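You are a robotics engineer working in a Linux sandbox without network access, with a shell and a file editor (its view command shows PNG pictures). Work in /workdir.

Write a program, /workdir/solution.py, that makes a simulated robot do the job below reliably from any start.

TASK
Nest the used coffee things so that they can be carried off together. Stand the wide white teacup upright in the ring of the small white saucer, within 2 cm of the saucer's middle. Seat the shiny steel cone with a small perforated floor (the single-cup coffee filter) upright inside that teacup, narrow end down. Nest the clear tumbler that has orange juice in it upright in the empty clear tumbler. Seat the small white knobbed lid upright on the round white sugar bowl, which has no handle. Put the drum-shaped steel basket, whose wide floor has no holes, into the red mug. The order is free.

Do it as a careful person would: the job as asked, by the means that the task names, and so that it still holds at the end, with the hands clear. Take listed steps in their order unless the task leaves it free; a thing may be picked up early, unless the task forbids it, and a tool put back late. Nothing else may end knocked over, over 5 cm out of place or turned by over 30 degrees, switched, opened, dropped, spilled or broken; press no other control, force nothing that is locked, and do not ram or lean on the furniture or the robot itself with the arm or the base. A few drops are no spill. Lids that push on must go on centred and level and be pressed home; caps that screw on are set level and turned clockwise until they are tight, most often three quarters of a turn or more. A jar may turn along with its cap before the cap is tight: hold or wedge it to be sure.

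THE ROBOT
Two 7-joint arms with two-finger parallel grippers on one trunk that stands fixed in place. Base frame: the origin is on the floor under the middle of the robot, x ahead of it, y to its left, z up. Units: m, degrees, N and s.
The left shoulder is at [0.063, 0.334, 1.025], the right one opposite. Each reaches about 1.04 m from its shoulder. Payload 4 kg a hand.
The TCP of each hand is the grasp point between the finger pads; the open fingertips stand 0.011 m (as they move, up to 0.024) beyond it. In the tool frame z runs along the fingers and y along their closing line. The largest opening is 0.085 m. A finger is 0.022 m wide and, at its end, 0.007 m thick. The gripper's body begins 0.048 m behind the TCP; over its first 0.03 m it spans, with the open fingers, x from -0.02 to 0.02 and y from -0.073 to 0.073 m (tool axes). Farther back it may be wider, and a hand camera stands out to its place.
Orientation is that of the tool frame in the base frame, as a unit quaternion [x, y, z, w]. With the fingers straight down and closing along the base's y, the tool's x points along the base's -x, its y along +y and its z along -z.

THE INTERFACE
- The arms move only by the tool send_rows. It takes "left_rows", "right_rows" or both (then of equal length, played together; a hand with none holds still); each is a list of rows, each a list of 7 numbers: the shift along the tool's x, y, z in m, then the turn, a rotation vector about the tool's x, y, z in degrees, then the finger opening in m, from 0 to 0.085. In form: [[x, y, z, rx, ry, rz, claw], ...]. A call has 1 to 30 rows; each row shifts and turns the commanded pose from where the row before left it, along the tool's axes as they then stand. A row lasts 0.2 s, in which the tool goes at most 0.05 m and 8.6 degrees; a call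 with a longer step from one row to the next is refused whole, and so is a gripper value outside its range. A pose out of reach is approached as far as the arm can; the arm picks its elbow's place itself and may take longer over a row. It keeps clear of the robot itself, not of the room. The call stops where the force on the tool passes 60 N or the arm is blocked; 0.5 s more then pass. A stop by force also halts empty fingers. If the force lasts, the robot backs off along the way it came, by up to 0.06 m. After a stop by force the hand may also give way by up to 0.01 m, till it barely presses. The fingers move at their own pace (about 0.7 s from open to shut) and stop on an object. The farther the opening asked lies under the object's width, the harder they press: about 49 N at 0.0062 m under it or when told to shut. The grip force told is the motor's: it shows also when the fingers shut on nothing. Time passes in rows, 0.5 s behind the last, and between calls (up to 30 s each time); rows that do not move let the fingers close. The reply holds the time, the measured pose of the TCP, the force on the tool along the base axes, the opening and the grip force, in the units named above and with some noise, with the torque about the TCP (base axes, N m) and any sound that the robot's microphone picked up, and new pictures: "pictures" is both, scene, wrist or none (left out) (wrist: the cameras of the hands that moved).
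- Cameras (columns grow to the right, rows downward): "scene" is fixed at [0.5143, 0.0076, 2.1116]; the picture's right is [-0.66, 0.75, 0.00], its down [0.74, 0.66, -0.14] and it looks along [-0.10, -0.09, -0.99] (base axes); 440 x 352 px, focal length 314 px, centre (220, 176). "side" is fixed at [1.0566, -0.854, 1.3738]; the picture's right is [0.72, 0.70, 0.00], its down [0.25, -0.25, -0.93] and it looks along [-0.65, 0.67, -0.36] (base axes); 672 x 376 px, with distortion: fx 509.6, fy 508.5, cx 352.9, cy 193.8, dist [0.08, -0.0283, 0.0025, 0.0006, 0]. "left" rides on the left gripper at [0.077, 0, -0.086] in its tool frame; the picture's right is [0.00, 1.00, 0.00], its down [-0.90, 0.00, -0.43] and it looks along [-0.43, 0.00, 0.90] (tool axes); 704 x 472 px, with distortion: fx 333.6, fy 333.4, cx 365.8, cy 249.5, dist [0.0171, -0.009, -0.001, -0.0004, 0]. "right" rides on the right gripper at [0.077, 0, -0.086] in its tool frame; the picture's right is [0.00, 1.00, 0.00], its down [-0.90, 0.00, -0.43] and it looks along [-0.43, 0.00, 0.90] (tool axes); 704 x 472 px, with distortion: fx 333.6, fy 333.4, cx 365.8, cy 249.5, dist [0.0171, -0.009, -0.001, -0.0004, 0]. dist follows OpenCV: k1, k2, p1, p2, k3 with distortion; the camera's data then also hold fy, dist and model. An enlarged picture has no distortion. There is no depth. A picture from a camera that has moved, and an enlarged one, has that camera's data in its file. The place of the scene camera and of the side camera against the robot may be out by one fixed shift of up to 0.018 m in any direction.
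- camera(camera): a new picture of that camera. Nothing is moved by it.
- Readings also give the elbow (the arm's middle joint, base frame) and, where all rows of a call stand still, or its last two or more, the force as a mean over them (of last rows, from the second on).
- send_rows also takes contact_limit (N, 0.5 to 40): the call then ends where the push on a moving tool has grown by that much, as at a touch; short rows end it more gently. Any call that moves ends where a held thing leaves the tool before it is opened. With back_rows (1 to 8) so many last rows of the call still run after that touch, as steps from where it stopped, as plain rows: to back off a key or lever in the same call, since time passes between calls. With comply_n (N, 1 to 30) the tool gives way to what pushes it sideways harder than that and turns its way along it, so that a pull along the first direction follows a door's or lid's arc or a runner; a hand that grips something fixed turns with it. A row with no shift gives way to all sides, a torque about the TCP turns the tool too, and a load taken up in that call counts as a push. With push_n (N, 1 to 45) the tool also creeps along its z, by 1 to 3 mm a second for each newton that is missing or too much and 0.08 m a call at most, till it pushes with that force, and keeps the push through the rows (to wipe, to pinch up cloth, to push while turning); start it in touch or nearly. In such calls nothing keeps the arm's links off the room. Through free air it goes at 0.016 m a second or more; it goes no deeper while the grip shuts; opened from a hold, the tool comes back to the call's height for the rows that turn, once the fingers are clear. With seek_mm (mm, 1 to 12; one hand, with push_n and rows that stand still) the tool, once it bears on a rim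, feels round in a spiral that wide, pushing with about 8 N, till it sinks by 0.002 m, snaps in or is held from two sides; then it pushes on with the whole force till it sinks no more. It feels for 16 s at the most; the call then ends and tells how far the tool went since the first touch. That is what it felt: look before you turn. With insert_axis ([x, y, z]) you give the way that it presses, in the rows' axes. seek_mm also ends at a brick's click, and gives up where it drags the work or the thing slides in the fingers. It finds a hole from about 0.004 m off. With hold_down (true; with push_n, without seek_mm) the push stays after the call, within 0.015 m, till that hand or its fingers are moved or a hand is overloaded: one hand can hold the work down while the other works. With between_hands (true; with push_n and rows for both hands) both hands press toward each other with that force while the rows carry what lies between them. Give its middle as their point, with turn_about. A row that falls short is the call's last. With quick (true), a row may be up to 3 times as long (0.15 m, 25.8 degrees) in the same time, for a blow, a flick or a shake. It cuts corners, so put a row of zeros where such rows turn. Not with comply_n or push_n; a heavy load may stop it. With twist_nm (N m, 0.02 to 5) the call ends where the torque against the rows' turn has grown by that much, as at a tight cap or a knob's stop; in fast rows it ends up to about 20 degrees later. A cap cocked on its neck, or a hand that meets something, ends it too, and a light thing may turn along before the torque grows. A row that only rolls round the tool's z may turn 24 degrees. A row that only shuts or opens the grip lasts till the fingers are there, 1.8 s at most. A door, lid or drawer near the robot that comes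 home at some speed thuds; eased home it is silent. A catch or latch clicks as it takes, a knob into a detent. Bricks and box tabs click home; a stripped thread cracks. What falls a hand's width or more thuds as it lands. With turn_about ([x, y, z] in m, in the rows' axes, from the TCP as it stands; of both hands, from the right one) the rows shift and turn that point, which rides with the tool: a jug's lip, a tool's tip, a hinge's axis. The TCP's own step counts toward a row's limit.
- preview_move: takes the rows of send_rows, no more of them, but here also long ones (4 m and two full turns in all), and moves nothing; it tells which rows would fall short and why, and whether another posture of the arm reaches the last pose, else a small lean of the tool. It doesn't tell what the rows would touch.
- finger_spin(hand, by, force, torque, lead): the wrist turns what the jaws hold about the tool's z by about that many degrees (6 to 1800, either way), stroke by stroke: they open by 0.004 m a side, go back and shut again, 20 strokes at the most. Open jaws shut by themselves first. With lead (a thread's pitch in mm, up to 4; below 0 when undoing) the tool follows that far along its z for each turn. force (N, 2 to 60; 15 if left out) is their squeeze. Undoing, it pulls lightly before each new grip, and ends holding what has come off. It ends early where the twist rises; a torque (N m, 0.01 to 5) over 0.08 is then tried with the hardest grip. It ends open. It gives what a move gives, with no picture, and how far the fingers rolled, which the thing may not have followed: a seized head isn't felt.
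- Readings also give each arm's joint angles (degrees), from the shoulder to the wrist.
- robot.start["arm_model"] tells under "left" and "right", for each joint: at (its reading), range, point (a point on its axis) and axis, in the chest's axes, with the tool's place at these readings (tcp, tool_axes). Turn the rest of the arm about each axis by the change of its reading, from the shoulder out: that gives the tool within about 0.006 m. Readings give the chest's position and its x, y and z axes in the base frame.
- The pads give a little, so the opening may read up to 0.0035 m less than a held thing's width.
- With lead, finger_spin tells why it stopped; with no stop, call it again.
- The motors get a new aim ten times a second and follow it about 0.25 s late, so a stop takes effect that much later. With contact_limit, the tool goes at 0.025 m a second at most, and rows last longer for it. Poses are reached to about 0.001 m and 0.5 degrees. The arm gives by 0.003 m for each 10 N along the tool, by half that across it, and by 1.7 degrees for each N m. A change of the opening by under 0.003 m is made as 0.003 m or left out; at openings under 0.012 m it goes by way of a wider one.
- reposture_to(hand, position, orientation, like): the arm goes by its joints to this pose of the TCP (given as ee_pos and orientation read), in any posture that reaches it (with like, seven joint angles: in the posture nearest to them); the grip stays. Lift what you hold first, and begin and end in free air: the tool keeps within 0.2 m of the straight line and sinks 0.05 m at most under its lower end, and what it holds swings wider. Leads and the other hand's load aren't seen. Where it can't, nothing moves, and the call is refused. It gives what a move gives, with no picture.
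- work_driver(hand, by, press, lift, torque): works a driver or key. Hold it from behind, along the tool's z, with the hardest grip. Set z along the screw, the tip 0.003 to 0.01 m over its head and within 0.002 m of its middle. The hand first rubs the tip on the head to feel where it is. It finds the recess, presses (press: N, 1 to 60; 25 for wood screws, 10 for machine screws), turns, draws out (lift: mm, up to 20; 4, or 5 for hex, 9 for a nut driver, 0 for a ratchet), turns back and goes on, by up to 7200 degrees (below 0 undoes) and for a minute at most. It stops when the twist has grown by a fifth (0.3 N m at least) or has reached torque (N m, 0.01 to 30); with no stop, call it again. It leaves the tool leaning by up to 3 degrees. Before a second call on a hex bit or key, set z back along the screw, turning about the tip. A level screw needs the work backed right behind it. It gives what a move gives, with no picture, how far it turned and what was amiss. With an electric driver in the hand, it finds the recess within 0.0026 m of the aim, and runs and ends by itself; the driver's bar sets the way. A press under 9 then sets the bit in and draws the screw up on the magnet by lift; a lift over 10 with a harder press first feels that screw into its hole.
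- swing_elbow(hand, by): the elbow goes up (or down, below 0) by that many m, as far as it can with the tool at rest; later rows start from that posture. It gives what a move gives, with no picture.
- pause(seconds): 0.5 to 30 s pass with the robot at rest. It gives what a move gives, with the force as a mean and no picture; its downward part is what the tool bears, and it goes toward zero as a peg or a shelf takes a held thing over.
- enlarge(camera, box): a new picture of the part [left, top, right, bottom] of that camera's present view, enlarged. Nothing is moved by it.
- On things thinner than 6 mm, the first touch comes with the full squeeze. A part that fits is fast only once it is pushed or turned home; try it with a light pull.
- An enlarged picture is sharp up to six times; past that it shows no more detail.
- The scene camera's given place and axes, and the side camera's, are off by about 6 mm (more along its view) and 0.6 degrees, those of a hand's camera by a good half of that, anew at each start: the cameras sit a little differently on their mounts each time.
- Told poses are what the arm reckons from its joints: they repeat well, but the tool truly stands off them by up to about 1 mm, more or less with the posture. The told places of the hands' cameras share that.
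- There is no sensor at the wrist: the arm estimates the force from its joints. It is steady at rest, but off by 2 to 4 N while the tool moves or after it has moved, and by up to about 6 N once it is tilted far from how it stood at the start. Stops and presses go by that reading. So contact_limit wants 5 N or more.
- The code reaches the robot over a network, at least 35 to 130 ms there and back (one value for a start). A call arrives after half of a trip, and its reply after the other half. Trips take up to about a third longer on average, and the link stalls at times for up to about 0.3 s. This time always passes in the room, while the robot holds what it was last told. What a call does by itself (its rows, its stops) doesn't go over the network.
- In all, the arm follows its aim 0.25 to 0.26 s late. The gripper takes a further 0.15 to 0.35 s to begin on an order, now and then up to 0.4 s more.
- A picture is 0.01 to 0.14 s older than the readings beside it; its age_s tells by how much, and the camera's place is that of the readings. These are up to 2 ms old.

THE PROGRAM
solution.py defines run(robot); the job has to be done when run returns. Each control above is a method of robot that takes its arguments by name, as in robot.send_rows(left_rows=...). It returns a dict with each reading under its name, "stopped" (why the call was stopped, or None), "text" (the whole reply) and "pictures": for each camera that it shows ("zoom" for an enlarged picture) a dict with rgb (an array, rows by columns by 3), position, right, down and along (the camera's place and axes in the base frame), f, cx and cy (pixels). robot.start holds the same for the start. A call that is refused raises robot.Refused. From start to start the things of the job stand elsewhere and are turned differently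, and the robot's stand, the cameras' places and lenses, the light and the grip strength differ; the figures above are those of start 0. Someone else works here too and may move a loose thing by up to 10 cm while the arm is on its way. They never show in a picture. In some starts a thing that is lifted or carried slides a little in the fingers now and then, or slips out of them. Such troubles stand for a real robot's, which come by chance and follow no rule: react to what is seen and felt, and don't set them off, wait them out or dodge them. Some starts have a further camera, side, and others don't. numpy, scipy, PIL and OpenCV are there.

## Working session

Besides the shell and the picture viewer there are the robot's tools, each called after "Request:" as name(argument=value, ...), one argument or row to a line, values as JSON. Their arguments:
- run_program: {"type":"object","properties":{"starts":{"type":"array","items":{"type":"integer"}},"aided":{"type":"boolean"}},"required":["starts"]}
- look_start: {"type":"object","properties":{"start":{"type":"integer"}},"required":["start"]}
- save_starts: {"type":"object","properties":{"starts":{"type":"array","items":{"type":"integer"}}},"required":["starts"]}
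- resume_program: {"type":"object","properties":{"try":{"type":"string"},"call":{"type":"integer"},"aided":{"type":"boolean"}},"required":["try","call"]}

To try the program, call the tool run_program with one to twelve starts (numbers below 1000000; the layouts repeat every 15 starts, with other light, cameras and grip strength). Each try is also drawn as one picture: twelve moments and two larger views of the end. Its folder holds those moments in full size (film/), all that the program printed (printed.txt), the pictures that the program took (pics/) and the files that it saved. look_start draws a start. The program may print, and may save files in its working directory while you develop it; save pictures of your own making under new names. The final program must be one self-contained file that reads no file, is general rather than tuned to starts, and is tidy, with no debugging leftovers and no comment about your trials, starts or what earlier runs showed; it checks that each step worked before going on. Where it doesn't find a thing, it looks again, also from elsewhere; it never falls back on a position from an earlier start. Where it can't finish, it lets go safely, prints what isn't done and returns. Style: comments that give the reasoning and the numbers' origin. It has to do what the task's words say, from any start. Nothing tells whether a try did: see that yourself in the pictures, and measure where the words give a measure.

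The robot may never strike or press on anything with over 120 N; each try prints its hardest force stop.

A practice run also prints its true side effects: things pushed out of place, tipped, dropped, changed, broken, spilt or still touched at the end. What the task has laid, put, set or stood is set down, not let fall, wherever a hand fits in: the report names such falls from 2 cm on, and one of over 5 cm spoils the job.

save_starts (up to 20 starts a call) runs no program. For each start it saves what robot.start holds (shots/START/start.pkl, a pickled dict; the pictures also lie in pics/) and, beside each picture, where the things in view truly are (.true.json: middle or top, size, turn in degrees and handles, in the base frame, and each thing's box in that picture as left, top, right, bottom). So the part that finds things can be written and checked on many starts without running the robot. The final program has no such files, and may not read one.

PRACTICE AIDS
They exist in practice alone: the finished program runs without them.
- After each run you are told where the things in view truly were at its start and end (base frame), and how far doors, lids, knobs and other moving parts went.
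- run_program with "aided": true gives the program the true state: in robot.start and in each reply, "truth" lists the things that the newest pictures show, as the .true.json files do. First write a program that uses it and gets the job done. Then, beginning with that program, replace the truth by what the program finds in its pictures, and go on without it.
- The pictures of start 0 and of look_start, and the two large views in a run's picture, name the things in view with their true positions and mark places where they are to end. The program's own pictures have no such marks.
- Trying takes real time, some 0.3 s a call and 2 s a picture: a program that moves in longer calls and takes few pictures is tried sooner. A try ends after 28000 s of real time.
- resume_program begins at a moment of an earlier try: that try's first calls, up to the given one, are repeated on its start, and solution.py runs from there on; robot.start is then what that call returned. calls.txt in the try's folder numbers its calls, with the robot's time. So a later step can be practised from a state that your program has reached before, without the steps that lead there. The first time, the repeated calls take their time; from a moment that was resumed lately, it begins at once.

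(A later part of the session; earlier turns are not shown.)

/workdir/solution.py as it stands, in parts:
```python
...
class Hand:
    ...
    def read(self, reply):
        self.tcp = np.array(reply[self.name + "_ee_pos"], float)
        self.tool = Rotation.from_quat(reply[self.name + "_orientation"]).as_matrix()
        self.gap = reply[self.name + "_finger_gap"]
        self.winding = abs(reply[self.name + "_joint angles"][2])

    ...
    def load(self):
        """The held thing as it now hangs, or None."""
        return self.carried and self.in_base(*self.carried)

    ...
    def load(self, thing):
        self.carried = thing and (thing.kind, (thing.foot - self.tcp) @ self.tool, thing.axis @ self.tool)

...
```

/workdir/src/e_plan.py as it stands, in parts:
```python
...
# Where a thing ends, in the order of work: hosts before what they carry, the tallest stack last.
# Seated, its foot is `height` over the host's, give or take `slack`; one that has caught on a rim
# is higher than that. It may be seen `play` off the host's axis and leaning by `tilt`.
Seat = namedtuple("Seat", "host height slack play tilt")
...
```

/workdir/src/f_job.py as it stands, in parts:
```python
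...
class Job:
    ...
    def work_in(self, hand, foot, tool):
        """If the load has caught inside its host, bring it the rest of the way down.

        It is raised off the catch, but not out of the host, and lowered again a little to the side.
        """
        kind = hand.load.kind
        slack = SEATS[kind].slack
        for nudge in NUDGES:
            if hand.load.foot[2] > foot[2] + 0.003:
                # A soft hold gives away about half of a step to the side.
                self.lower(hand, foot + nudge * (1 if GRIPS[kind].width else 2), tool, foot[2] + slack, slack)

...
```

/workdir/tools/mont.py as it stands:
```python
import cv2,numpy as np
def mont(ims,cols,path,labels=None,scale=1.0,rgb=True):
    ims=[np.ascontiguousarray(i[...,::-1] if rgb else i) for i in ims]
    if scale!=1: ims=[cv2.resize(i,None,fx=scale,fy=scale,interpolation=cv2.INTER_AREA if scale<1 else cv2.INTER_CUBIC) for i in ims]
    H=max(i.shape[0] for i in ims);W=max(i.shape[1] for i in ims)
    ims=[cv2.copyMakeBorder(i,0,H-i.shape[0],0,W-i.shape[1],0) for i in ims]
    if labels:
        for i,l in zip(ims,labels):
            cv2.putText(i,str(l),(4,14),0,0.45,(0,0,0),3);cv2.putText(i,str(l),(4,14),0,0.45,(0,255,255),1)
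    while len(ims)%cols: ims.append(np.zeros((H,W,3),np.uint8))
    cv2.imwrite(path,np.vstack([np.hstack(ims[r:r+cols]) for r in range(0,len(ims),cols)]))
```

Request:
resume_program(
  try="027_start80",
  call=105,
  aided=true,
)

```text
start 80: the program ran to its end; ended at 218 s after 32 calls; force stops 0; side effects: none; picture: runs/033_start80/film.png
truly, at the start (base frame, m): teacup middle [0.444, 0.386, 0.941], turned -90.0 degrees; saucer middle [0.578, 0.157, 0.92], turned 5.0 degrees; single filter basket middle [0.432, 0.061, 0.923], turned -26.0 degrees; teacup top [0.444, 0.398, 0.917], turned -90.0 degrees; sugar bowl lid middle [0.46, -0.07, 0.928], turned -90.0 degrees; sugar bowl middle [0.584, -0.018, 0.942], turned -33.0 degrees; tumbler middle [0.519, -0.17, 0.956], turned 5.0 degrees; tumbler middle [0.477, -0.492, 0.956], turned 140.0 degrees; blind filter basket middle [0.626, -0.219, 0.922], turned -3.0 degrees; mug middle [0.55, -0.366, 0.957], turned 9.0 degrees
truly, at the end (base frame, m): teacup middle [0.576, 0.143, 0.947], turned -105.0 degrees; saucer middle [0.578, 0.157, 0.92], turned 5.0 degrees; single filter basket middle [0.579, 0.154, 0.936], turned -26.0 degrees; teacup top [0.579, 0.155, 0.923], turned -105.0 degrees; sugar bowl lid middle [0.583, -0.018, 0.986], turned -60.0 degrees; sugar bowl middle [0.584, -0.018, 0.942], turned -33.0 degrees; tumbler middle [0.519, -0.17, 0.956], turned 5.0 degrees; tumbler middle [0.477, -0.492, 0.956], turned 140.0 degrees; blind filter basket middle [0.532, -0.377, 0.935], turned 11.0 degrees; mug middle [0.548, -0.37, 0.957], turned 14.0 degrees; grinder brush middle [0.677, 0.651, 0.92], turned -88.0 degrees; steel milk jug middle [0.76, -0.54, 0.965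], turned 110.0 degrees
truly, parts that move: two-cup button slides from 0 (shut) to 2 (open) mm: -0 at the start, -0 to -0 on the way, -0 at the end; hot water button slides from 0 (shut) to 2 (open) mm: -0 at the start, -0 to -0 on the way, -0 at the end; one-cup button slides from 0 (shut) to 2 (open) mm: -0 at the start, -0 to -0 on the way, -0 at the end; power button slides from 0 (shut) to 2 (open) mm: -0 at the start, -0 to -0 on the way, -0 at the end; steam wand turns from 0 (shut) to 38 (open) degrees: -0 at the start, -0 to -0 on the way, -0 at the end; steam knob turns from 0 (shut) to 90 (open) degrees: 0 at the start, 0 to 0 on the way, 0 at the end
OFFSET [-2.2, -3.1, 0.0]
lower True [-1.4, -2.0, 17.8] flange2 t2 d[-1.0, -4.0] mt0
lower True [-2.4, -2.7, 18.2] flange-0 t6 d[2.0, -5.0] mt0
lower True [-1.3, -3.5, 18.2] flange2 t9 d[-1.0, -4.0] mt0
lower True [-1.9, -3.9, -0.4] flange-18 t14 d[2.0, -3.0] mt0
END {'drum'} flange-58 t14 d[1.0, -3.0] mt0
```

Request:
resume_program(
  try="027_start80",
  call=105,
  aided=true,
)

```text
start 80: the program ran to its end; ended at 224 s after 38 calls; force stops 0; side effects: none; picture: runs/034_start80/film.png
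truly, at the start (base frame, m): teacup middle [0.444, 0.386, 0.941], turned -90.0 degrees; saucer middle [0.578, 0.157, 0.92], turned 5.0 degrees; single filter basket middle [0.432, 0.061, 0.923], turned -26.0 degrees; teacup top [0.444, 0.398, 0.917], turned -90.0 degrees; sugar bowl lid middle [0.46, -0.07, 0.928], turned -90.0 degrees; sugar bowl middle [0.584, -0.018, 0.942], turned -33.0 degrees; tumbler middle [0.519, -0.17, 0.956], turned 5.0 degrees; tumbler middle [0.477, -0.492, 0.956], turned 140.0 degrees; blind filter basket middle [0.626, -0.219, 0.922], turned -3.0 degrees; mug middle [0.55, -0.366, 0.957], turned 9.0 degrees
truly, at the end (base frame, m): teacup middle [0.576, 0.143, 0.947], turned -105.0 degrees; saucer middle [0.578, 0.157, 0.92], turned 5.0 degrees; single filter basket middle [0.579, 0.154, 0.936], turned -26.0 degrees; teacup top [0.579, 0.155, 0.923], turned -105.0 degrees; sugar bowl lid middle [0.583, -0.018, 0.986], turned -60.0 degrees; sugar bowl middle [0.584, -0.018, 0.942], turned -33.0 degrees; tumbler middle [0.519, -0.17, 0.956], turned 5.0 degrees; tumbler middle [0.477, -0.492, 0.956], turned 140.0 degrees; blind filter basket middle [0.532, -0.374, 0.935], turned 10.0 degrees; mug middle [0.547, -0.368, 0.957], turned 16.0 degrees; grinder brush middle [0.677, 0.651, 0.92], turned -88.0 degrees; steel milk jug middle [0.76, -0.54, 0.965], turned 110.0 degrees
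truly, parts that move: two-cup button slides from 0 (shut) to 2 (open) mm: -0 at the start, -0 to -0 on the way, -0 at the end; hot water button slides from 0 (shut) to 2 (open) mm: -0 at the start, -0 to -0 on the way, -0 at the end; one-cup button slides from 0 (shut) to 2 (open) mm: -0 at the start, -0 to -0 on the way, -0 at the end; power button slides from 0 (shut) to 2 (open) mm: -0 at the start, -0 to -0 on the way, -0 at the end; steam wand turns from 0 (shut) to 38 (open) degrees: -0 at the start, -0 to -0 on the way, -0 at the end; steam knob turns from 0 (shut) to 90 (open) degrees: 0 at the start, 0 to 0 on the way, 0 at the end
OFFSET [0.3, -3.8, 0.0]
lower True [0.4, -3.8, 17.3] flange1 t1 d[1.0, -5.0] mt0
lower True [-0.1, -3.6, 17.9] flange1 t2 d[3.0, -5.0] mt0
lower True [1.1, -4.1, 17.6] flange1 t2 d[-0.0, -6.0] mt0
lower True [0.1, -4.4, 17.5] flange2 t3 d[3.0, -5.0] mt0
lower True [0.1, -3.1, 16.7] flange1 t3 d[1.0, -6.0] mt0
lower True [0.5, -4.0, 15.3] flange-0 t5 d[2.0, -4.0] mt0
lower True [0.3, -3.4, 15.9] flange1 t5 d[3.0, -5.0] mt1
END {'drum'} flange-58 t14 d[2.0, -1.0] mt0
```

```bash
cd /workdir && cat tools/data.py tools/load.py | head -70; grep -n "drum\|PRINT" runs/027_start80/log.txt | cut -c1-220 | head -50; grep -l "no longer" runs/*/log.txt
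```

```text
import sys; sys.path.insert(0,'/workdir/tools')
from load import *
def runs(pat='runs/01[01]_*'):
    for run in sorted(glob.glob('/workdir/'+pat)):
        yield run.split('/')[-1], pickle.load(open(run+'/dev.pkl','rb'))
def mkview(ns,D,i):
    v=D['views'][i]
    return ns['View'](v['pic'],v['hand'],v['tcp'],v['tool'],v['gap'],D['mounts'][v['hand']])
def true_of(D,i,kind,near):
    L=[t for t in truth(D['views'][i]['truth']) if t[0]==kind.replace('juice','glass')]
    return min(L,key=lambda t:np.linalg.norm(t[1]-near)) if L else None
def crop(ns,view,things,size=0.055,px=240,colors=((0,255,0),(255,0,0),(0,0,255))):
    t=things[0]; c=view.project(t.at(t.shape.height*0.7)[None])[0]; d=np.linalg.norm(view.place-t.top); h=size/d*333
    k=px/(2*h); M=np.array([[k,0,px/2-k*c[0]],[0,k,px/2-k*c[1]]])
    im=cv2.warpAffine(view.rgb,M,(px,px),flags=cv2.INTER_CUBIC)
    for t,col in zip(things,colors):
        if col is None: continue
        P=view.project(ns['circles'](t.shape.rings,t.foot[None],t.axis[None],24))[0].reshape(-1,2)@M[:,:2].T+M[:,2]
        for p in P: cv2.circle(im,(int(round(p[0])),int(round(p[1]))),1,col,-1)
    return im
def save(ims,cols,name):
    while len(ims)%cols: ims.append(np.zeros_like(ims[0]))
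    cv2.imwrite('/workdir/view/'+name,np.vstack([np.hstack(ims[i:i+cols]) for i in range(0,len(ims),cols)])[...,::-1])
import pickle, numpy as np, glob, sys, time, cv2
sys.path.insert(0,'/workdir/tools')
from mont import mont
np.set_printoptions(linewidth=200,suppress=True)
NAME={'teacup':'teacup','saucer':'saucer','single filter basket':'cone','blind filter basket':'drum','sugar bowl lid':'lid','sugar bowl':'bowl','tumbler':'glass','mug':'mug'}
def source(parts=None):
    ns={}
    exec(''.join(open(f).read() for f in sorted(glob.glob('/workdir/src/*.py')) if parts is None or f.split('/')[-1][0] in parts),ns)
    return ns
def truth(T):
    out=[]
    for t in T or []:
        if 'centre' not in t or t['name'] not in NAME: continue
        c=np.array(t['centre'],float);k=NAME[t['name']];hd=None
        if k in('teacup','mug'):
            u=c[:2]-np.array(t['handles'][0][:2]);c[:2]+=u/np.linalg.norm(u)*(0.012 if k=='teacup' else 0.018); hd=np.degrees(np.arctan2(-u[1],-u[0]))
        out.append((k,c,t['tilt'],hd))
    return out
27:[32 58.2] search drum [0.6261, -0.2193, 0.9098] None err [0.1, -0.3, -0.5]
109:[105 181.0] PLAN drum right 150 0 1 [165.   0.  -0.]
112:[108 184.8] fit confirm<take drum v[38] score 0.61 moved [-1.1, 0.1, 0.0] tilt 0.0 | err [-1.0, -0.2, -0.5] true tilt 0
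114:[110 186.2] fit confirm<take drum v[39] score 0.59 moved [1.2, -0.8, 0.0] tilt 0.0 | err [0.2, -0.9, -0.5] true tilt 0
117:[113 190.8]   r fingers<take n=3 p=[0.6261, -0.2203, 0.9385] gap=0.0375 gf=0.1 F=[-1.7, 0.2, -0.7] j=[0, 42, -20, 65, 14, 73, -50]   *drum [0.626, -0.22, 0.922] tilt 1 foot 0.91
118:[114 192.2]   r move<lift n=4 p=[0.6259, -0.2207, 0.9585] gap=0.0375 gf=0.0 F=[-1.2, -0.2, -1.8] j=[1, 42, -20, 63, 14, 76, -50]   *drum [0.626, -0.22, 0.942] tilt 1 foot 0.929
119:[115 192.2] fit check_load<lift drum v[40] score 0.55 moved [-0.5, -0.8, 0.5] tilt 2.1 | err [-0.5, -1.1, -0.0] true tilt 1
120:[116 194.5]   r move<lift n=5 p=[0.6259, -0.2197, 1.0486] gap=0.0375 gf=0.0 F=[-2.0, -0.3, -1.0] j=[2, 40, -20, 50, 12, 91, -48]   *drum [0.626, -0.22, 1.032] tilt 1 foot 1.019
121:[117 194.5] fit check_load<lift drum v[41] score 0.56 moved [-0.7, -1.0, -0.3] tilt 2.1 | err [-0.6, -0.3, -0.7] true tilt 1
122:[118 198.2]   r move<travel n=8 p=[0.4638, -0.3519, 1.0481] gap=0.0375 gf=0.1 F=[0.4, -2.0, -0.9] j=[-23, 15, -26, 89, 7, 76, -19]   *drum [0.464, -0.352, 1.031] tilt 1 foot 1.019
123:[119 198.2] fit check_load<put drum v[42] score 0.52 moved [-0.7, -0.1, -1.0] tilt 0.9 | err [-0.9, 0.4, -0.9] true tilt 1
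125:[120 200.9]   r move<travel n=3 p=[0.5315, -0.3704, 1.051] gap=0.0375 gf=0.0 F=[-1.4, -1.7, -0.5] j=[-20, 25, -24, 75, 9, 82, -17]   *drum [0.531, -0.37, 1.034] tilt 1 foot 1.022
126:[121 201.8]   r move<lower n=1 p=[0.5325, -0.3705, 1.0408] gap=0.0375 gf=0.0 F=[-2.0, -2.2, 0.9] j=[-20, 25, -24, 76, 9, 80, -18]   *drum [0.532, -0.37, 1.024] tilt 1 foot 1.012
127:[122 204.7]   r feel<lower n=12 p=[0.5318, -0.3702, 1.0054] gap=0.038 gf=0.1 F=[-0.9, 2.3, -1.4] j=[-20, 26, -23, 81, 10, 74, -18] STOP stopped in row 12 (right hand): the force on the tool changed by as much as was 
128:[123 204.7] fit check_load<lower drum v[43] score 0.34 moved [-0.7, -1.1, -3.4] tilt 6.8 | err [-0.1, 3.3, -6.0] true tilt 10
129:[123 204.7] LOWER drum put False [-1.6, -1.4, 10.0]
130:[124 206.7]   r move<rise n=3 p=[0.5312, -0.37, 1.0519] gap=0.038 gf=0.0 F=[-1.1, -0.7, -1.0] j=[-20, 25, -23, 75, 9, 82, -17]   *drum [0.53, -0.374, 1.037] tilt 9 foot 1.018 *mug [0.531, -0.369, 0.957] tilt 0 foot 0
131:[125 208.0]   r move<travel n=3 p=[0.4615, -0.3525, 1.0517] gap=0.038 gf=0.1 F=[-1.6, -1.0, -1.4] j=[-22, 15, -24, 89, 5, 76, -17]   *drum [0.461, -0.356, 1.037] tilt 9 foot 1.018
132:[126 208.0] fit check_load<put drum v[44] score 0.49 moved [-0.7, -4.3, 2.0] tilt 8.9 | err [-0.1, -0.3, -0.3] true tilt 9
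134:[127 210.2]   r move<travel n=3 p=[0.5322, -0.3682, 1.0458] gap=0.038 gf=0.0 F=[-1.1, 0.6, -1.2] j=[-25, 25, -23, 77, 0, 79, -10]   *drum [0.531, -0.37, 1.03] tilt 1 foot 1.018
135:[128 210.9]   r move<lower n=1 p=[0.5306, -0.3687, 1.0399] gap=0.038 gf=0.1 F=[-1.7, 1.0, -2.4] j=[-26, 24, -23, 78, 0, 77, -10]   *drum [0.53, -0.371, 1.024] tilt 1 foot 1.012
136:[129 213.6]   r feel<lower n=13 p=[0.5305, -0.368, 1.0092] gap=0.038 gf=0.2 F=[-2.7, -1.0, -1.2] j=[-26, 26, -24, 82, 1, 72, -11] STOP stopped in row 10 (right hand): the force on the tool changed by as much as was a
137:[130 213.6] fit check_load<lower drum v[45] score 0.38 moved [0.3, -0.1, 0.6] tilt 15.5 | err [1.1, 5.0, 0.1] true tilt 3
138:[130 213.6] LOWER drum put False [0.9, 8.4, 18.5]
139:[131 215.4]   r move<rise n=2 p=[0.5307, -0.3687, 1.0474] gap=0.038 gf=0.1 F=[-0.5, 0.2, -2.0] j=[-26, 25, -24, 77, 0, 79, -11]   *drum [0.53, -0.371, 1.032] tilt 3 foot 1.018
140:[132 217.4]   r move<travel n=3 p=[0.4621, -0.351, 1.0471] gap=0.038 gf=0.1 F=[0.7, -1.1, 0.1] j=[-21, 15, -24, 90, 6, 76, -18]   *drum [0.461, -0.355, 1.032] tilt 11 foot 1.012
141:[133 217.4] fit check_load<put drum v[46] score 0.35 moved [-0.7, -2.2, -0.6] tilt 3.9 | err [0.4, 2.3, -2.5] true tilt 11
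143:[134 219.4]   r move<travel n=3 p=[0.533, -0.3697, 1.0493] gap=0.038 gf=0.0 F=[-3.6, -0.5, -0.3] j=[-21, 25, -22, 75, 5, 81, -14]   *drum [0.532, -0.373, 1.034] tilt 8 foot 1.016
144:[135 220.2]   r move<lower n=1 p=[0.5332, -0.37, 1.0413] gap=0.038 gf=0.2 F=[-2.1, -0.6, 0.2] j=[-21, 25, -22, 76, 5, 80, -14]   *drum [0.532, -0.373, 1.026] tilt 7 foot 1.008
145:[136 223.1]   r feel<lower n=13 p=[0.5335, -0.3693, 1.0094] gap=0.038 gf=0.0 F=[-1.6, 1.9, 0.1] j=[-21, 26, -22, 81, 5, 74, -15] STOP stopped in row 11 (right hand): the force on the tool changed by as much as was as
146:[137 223.1] fit check_load<lower drum v[47] score 0.31 moved [0.1, -0.2, -3.0] tilt 4.4 | err [0.6, 5.1, -3.6] true tilt 6
147:[137 223.1] LOWER drum put False [0.8, 2.9, 14.4]
148:[138 224.9]   r move<rise n=3 p=[0.5336, -0.3695, 1.0513] gap=0.0367 gf=0.1 F=[-1.2, -0.5, -2.1] j=[-21, 25, -21, 75, 5, 81, -14]   *drum [0.531, -0.373, 0.949] tilt 32 foot 0.914
150:[140 226.1] fit check_load<put drum v[48] score 0.13 moved [0.8, -0.9, -8.6] tilt 3.2 | err [-69.5, 21.1, 76.8] true tilt 32
151:[140 226.1] PRINT Setback: the drum basket is no longer in the hand.
155:[146 233.0] search drum NONE [49, 50, 51]
203:[195 297.9] END ['cone', 'drum', 'juice', 'lid', 'teacup'] 0.9097949106710769
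runs/015_start57/log.txt
runs/025_start68/log.txt
runs/027_start80/log.txt
runs/028_start80/log.txt
```

```bash
cd /workdir && grep -h "LOWER drum" runs/0[12][0-7]_*/log.txt | awk '{print $6, $NF}' | tr '\n' ' '; echo; grep -h "LOWER juice" runs/027_*/log.txt runs/021_*/log.txt | awk '{print $5,$6, $NF}' | tr '\n' ';'; echo; grep -h "LOWER cone" runs/0[12][0-7]_*/log.txt | awk '{print $6, $NF}' | tr '\n' ' '
```

```text
True 0.7] True 1.0] True 0.8] True 0.3] True 0.0] True 0.1] True -0.9] True -0.8] True 0.7] True 0.4] True 0.6] True -0.7] True 0.4] True 2.8] False 12.3] True -0.1] True 0.4] True -1.1] True -0.6] True -0.4] True -0.2] True -0.1] True 0.1] True -1.4] True 0.3] True -0.8] True 0.4] True -0.3] True -0.6] True 0.5] True 0.3] True -0.1] True -1.0] False 10.0] False 18.5] False 14.4] True 0.3] True 1.1] 
put True -0.4];put True 5.4];work_in True 5.6];work_in True 6.1];work_in True -0.2];put True 5.4];work_in True 6.3];work_in True 0.1];put True -0.1];put True 6.0];work_in True 6.8];work_in True 6.4];work_in True 0.8];put True 0.1];put True 5.5];work_in True 6.0];work_in True 0.2];put True 0.8];put True 0.3];put True 1.1];put True 0.9];put True 5.7];work_in True 1.0];put_back True 0.5];put_back True -0.1];put True 0.4];put True -0.8];put True -0.9];put True -0.5];put True -0.3];put True 0.2];
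True 1.4] True 2.8] True 1.8] True -0.2] True 3.2] True 4.5] True 2.2] True 1.4] True 1.9] True 1.4] True -0.1] True 1.9] True 0.6] True 4.3] True 2.7] True 0.8] True 1.8] True 0.7] True 2.2] True 2.4] True 1.0] True 0.1] True 1.0] True 3.3] True 1.8] True 1.8] True 0.6] True 1.3] False 9.3] True 3.9] True 1.7] True 3.0] True 2.2] True 2.4] True 3.3] True 3.4] True 3.1] 
```

```bash
cd /workdir && python - <<'E'
p='src/f_job.py'; s=open(p).read()
s=s.replace("            if hand.load.foot[2] > foot[2] + 0.003:\n                # A soft","            if hand.load.foot[2] > foot[2] + slack / 3:\n                # A soft")
open(p,'w').write(s)
p='src/e_plan.py'; s=open(p).read()
s=s.replace('''# Seated, its foot is `height` over the host's, give or take `slack`; one that has caught on a rim
# is higher than that. It may be seen `play` off the host's axis and leaning by `tilt`.''','''# Seated, its foot is `height` over the host's; one that stops over `slack` higher has missed the
# opening. It may be seen `play` off the host's axis and leaning by `tilt`.''')
open(p,'w').write(s)
E
tools/build.sh && python -m pyflakes solution.py 2>&1 | head; awk 'length>120' solution.py | head; grep -n "open(\|pickle\|truth" solution.py; sed -n '/def work_in/,/def let_go/p' solution.py
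```

```text
1045 solution.py
python3.13: No module named pyflakes
    def work_in(self, hand, foot, tool):
        """If the load has caught inside its host, bring it the rest of the way down.

        It is raised off the catch, but not out of the host, and lowered again a little to the side.
        """
        kind = hand.load.kind
        slack = SEATS[kind].slack
        for nudge in NUDGES:
            if hand.load.foot[2] > foot[2] + slack / 3:
                # A soft hold gives away about half of a step to the side.
                self.lower(hand, foot + nudge * (1 if GRIPS[kind].width else 2), tool, foot[2] + slack, slack)

    def put(self, hand, tool):
        kind = hand.load.kind
        seat = SEATS[kind]
        for nudge in [0.0, 0.0] + NUDGES:
            # With the host right under the camera, one picture shows both it and the load, and the
            # camera's own error drops out of the step between them.
            top = self.things[seat.host].top
            self.go_beside(hand, top, tool, hand.pose_for(top + 0.015 * UP, tool)[0][2], CAMERA_IN_TOOL[0] - 0.005)
            host = self.confirm(seat.host, [self.check_load(hand)])
            foot = seated(kind, host).foot + nudge
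            self.travel(hand, *hand.pose_for(host.top + nudge, tool))
            if self.lower(hand, foot, tool, host.top[2] + 0.007, seat.slack):
                break
        else:
            raise Setback(f"the {SHAPES[kind].label} did not go into its place")
        if kind in ("drum", "juice"):
            self.work_in(hand, foot, tool)
        if not GRIPS[kind].width:
            # A soft hold has felt nothing, so see that the host is still round it.
            self.confirm(seat.host, [hand.view()])
        self.let_go(hand)

    def let_go(self, hand):
```

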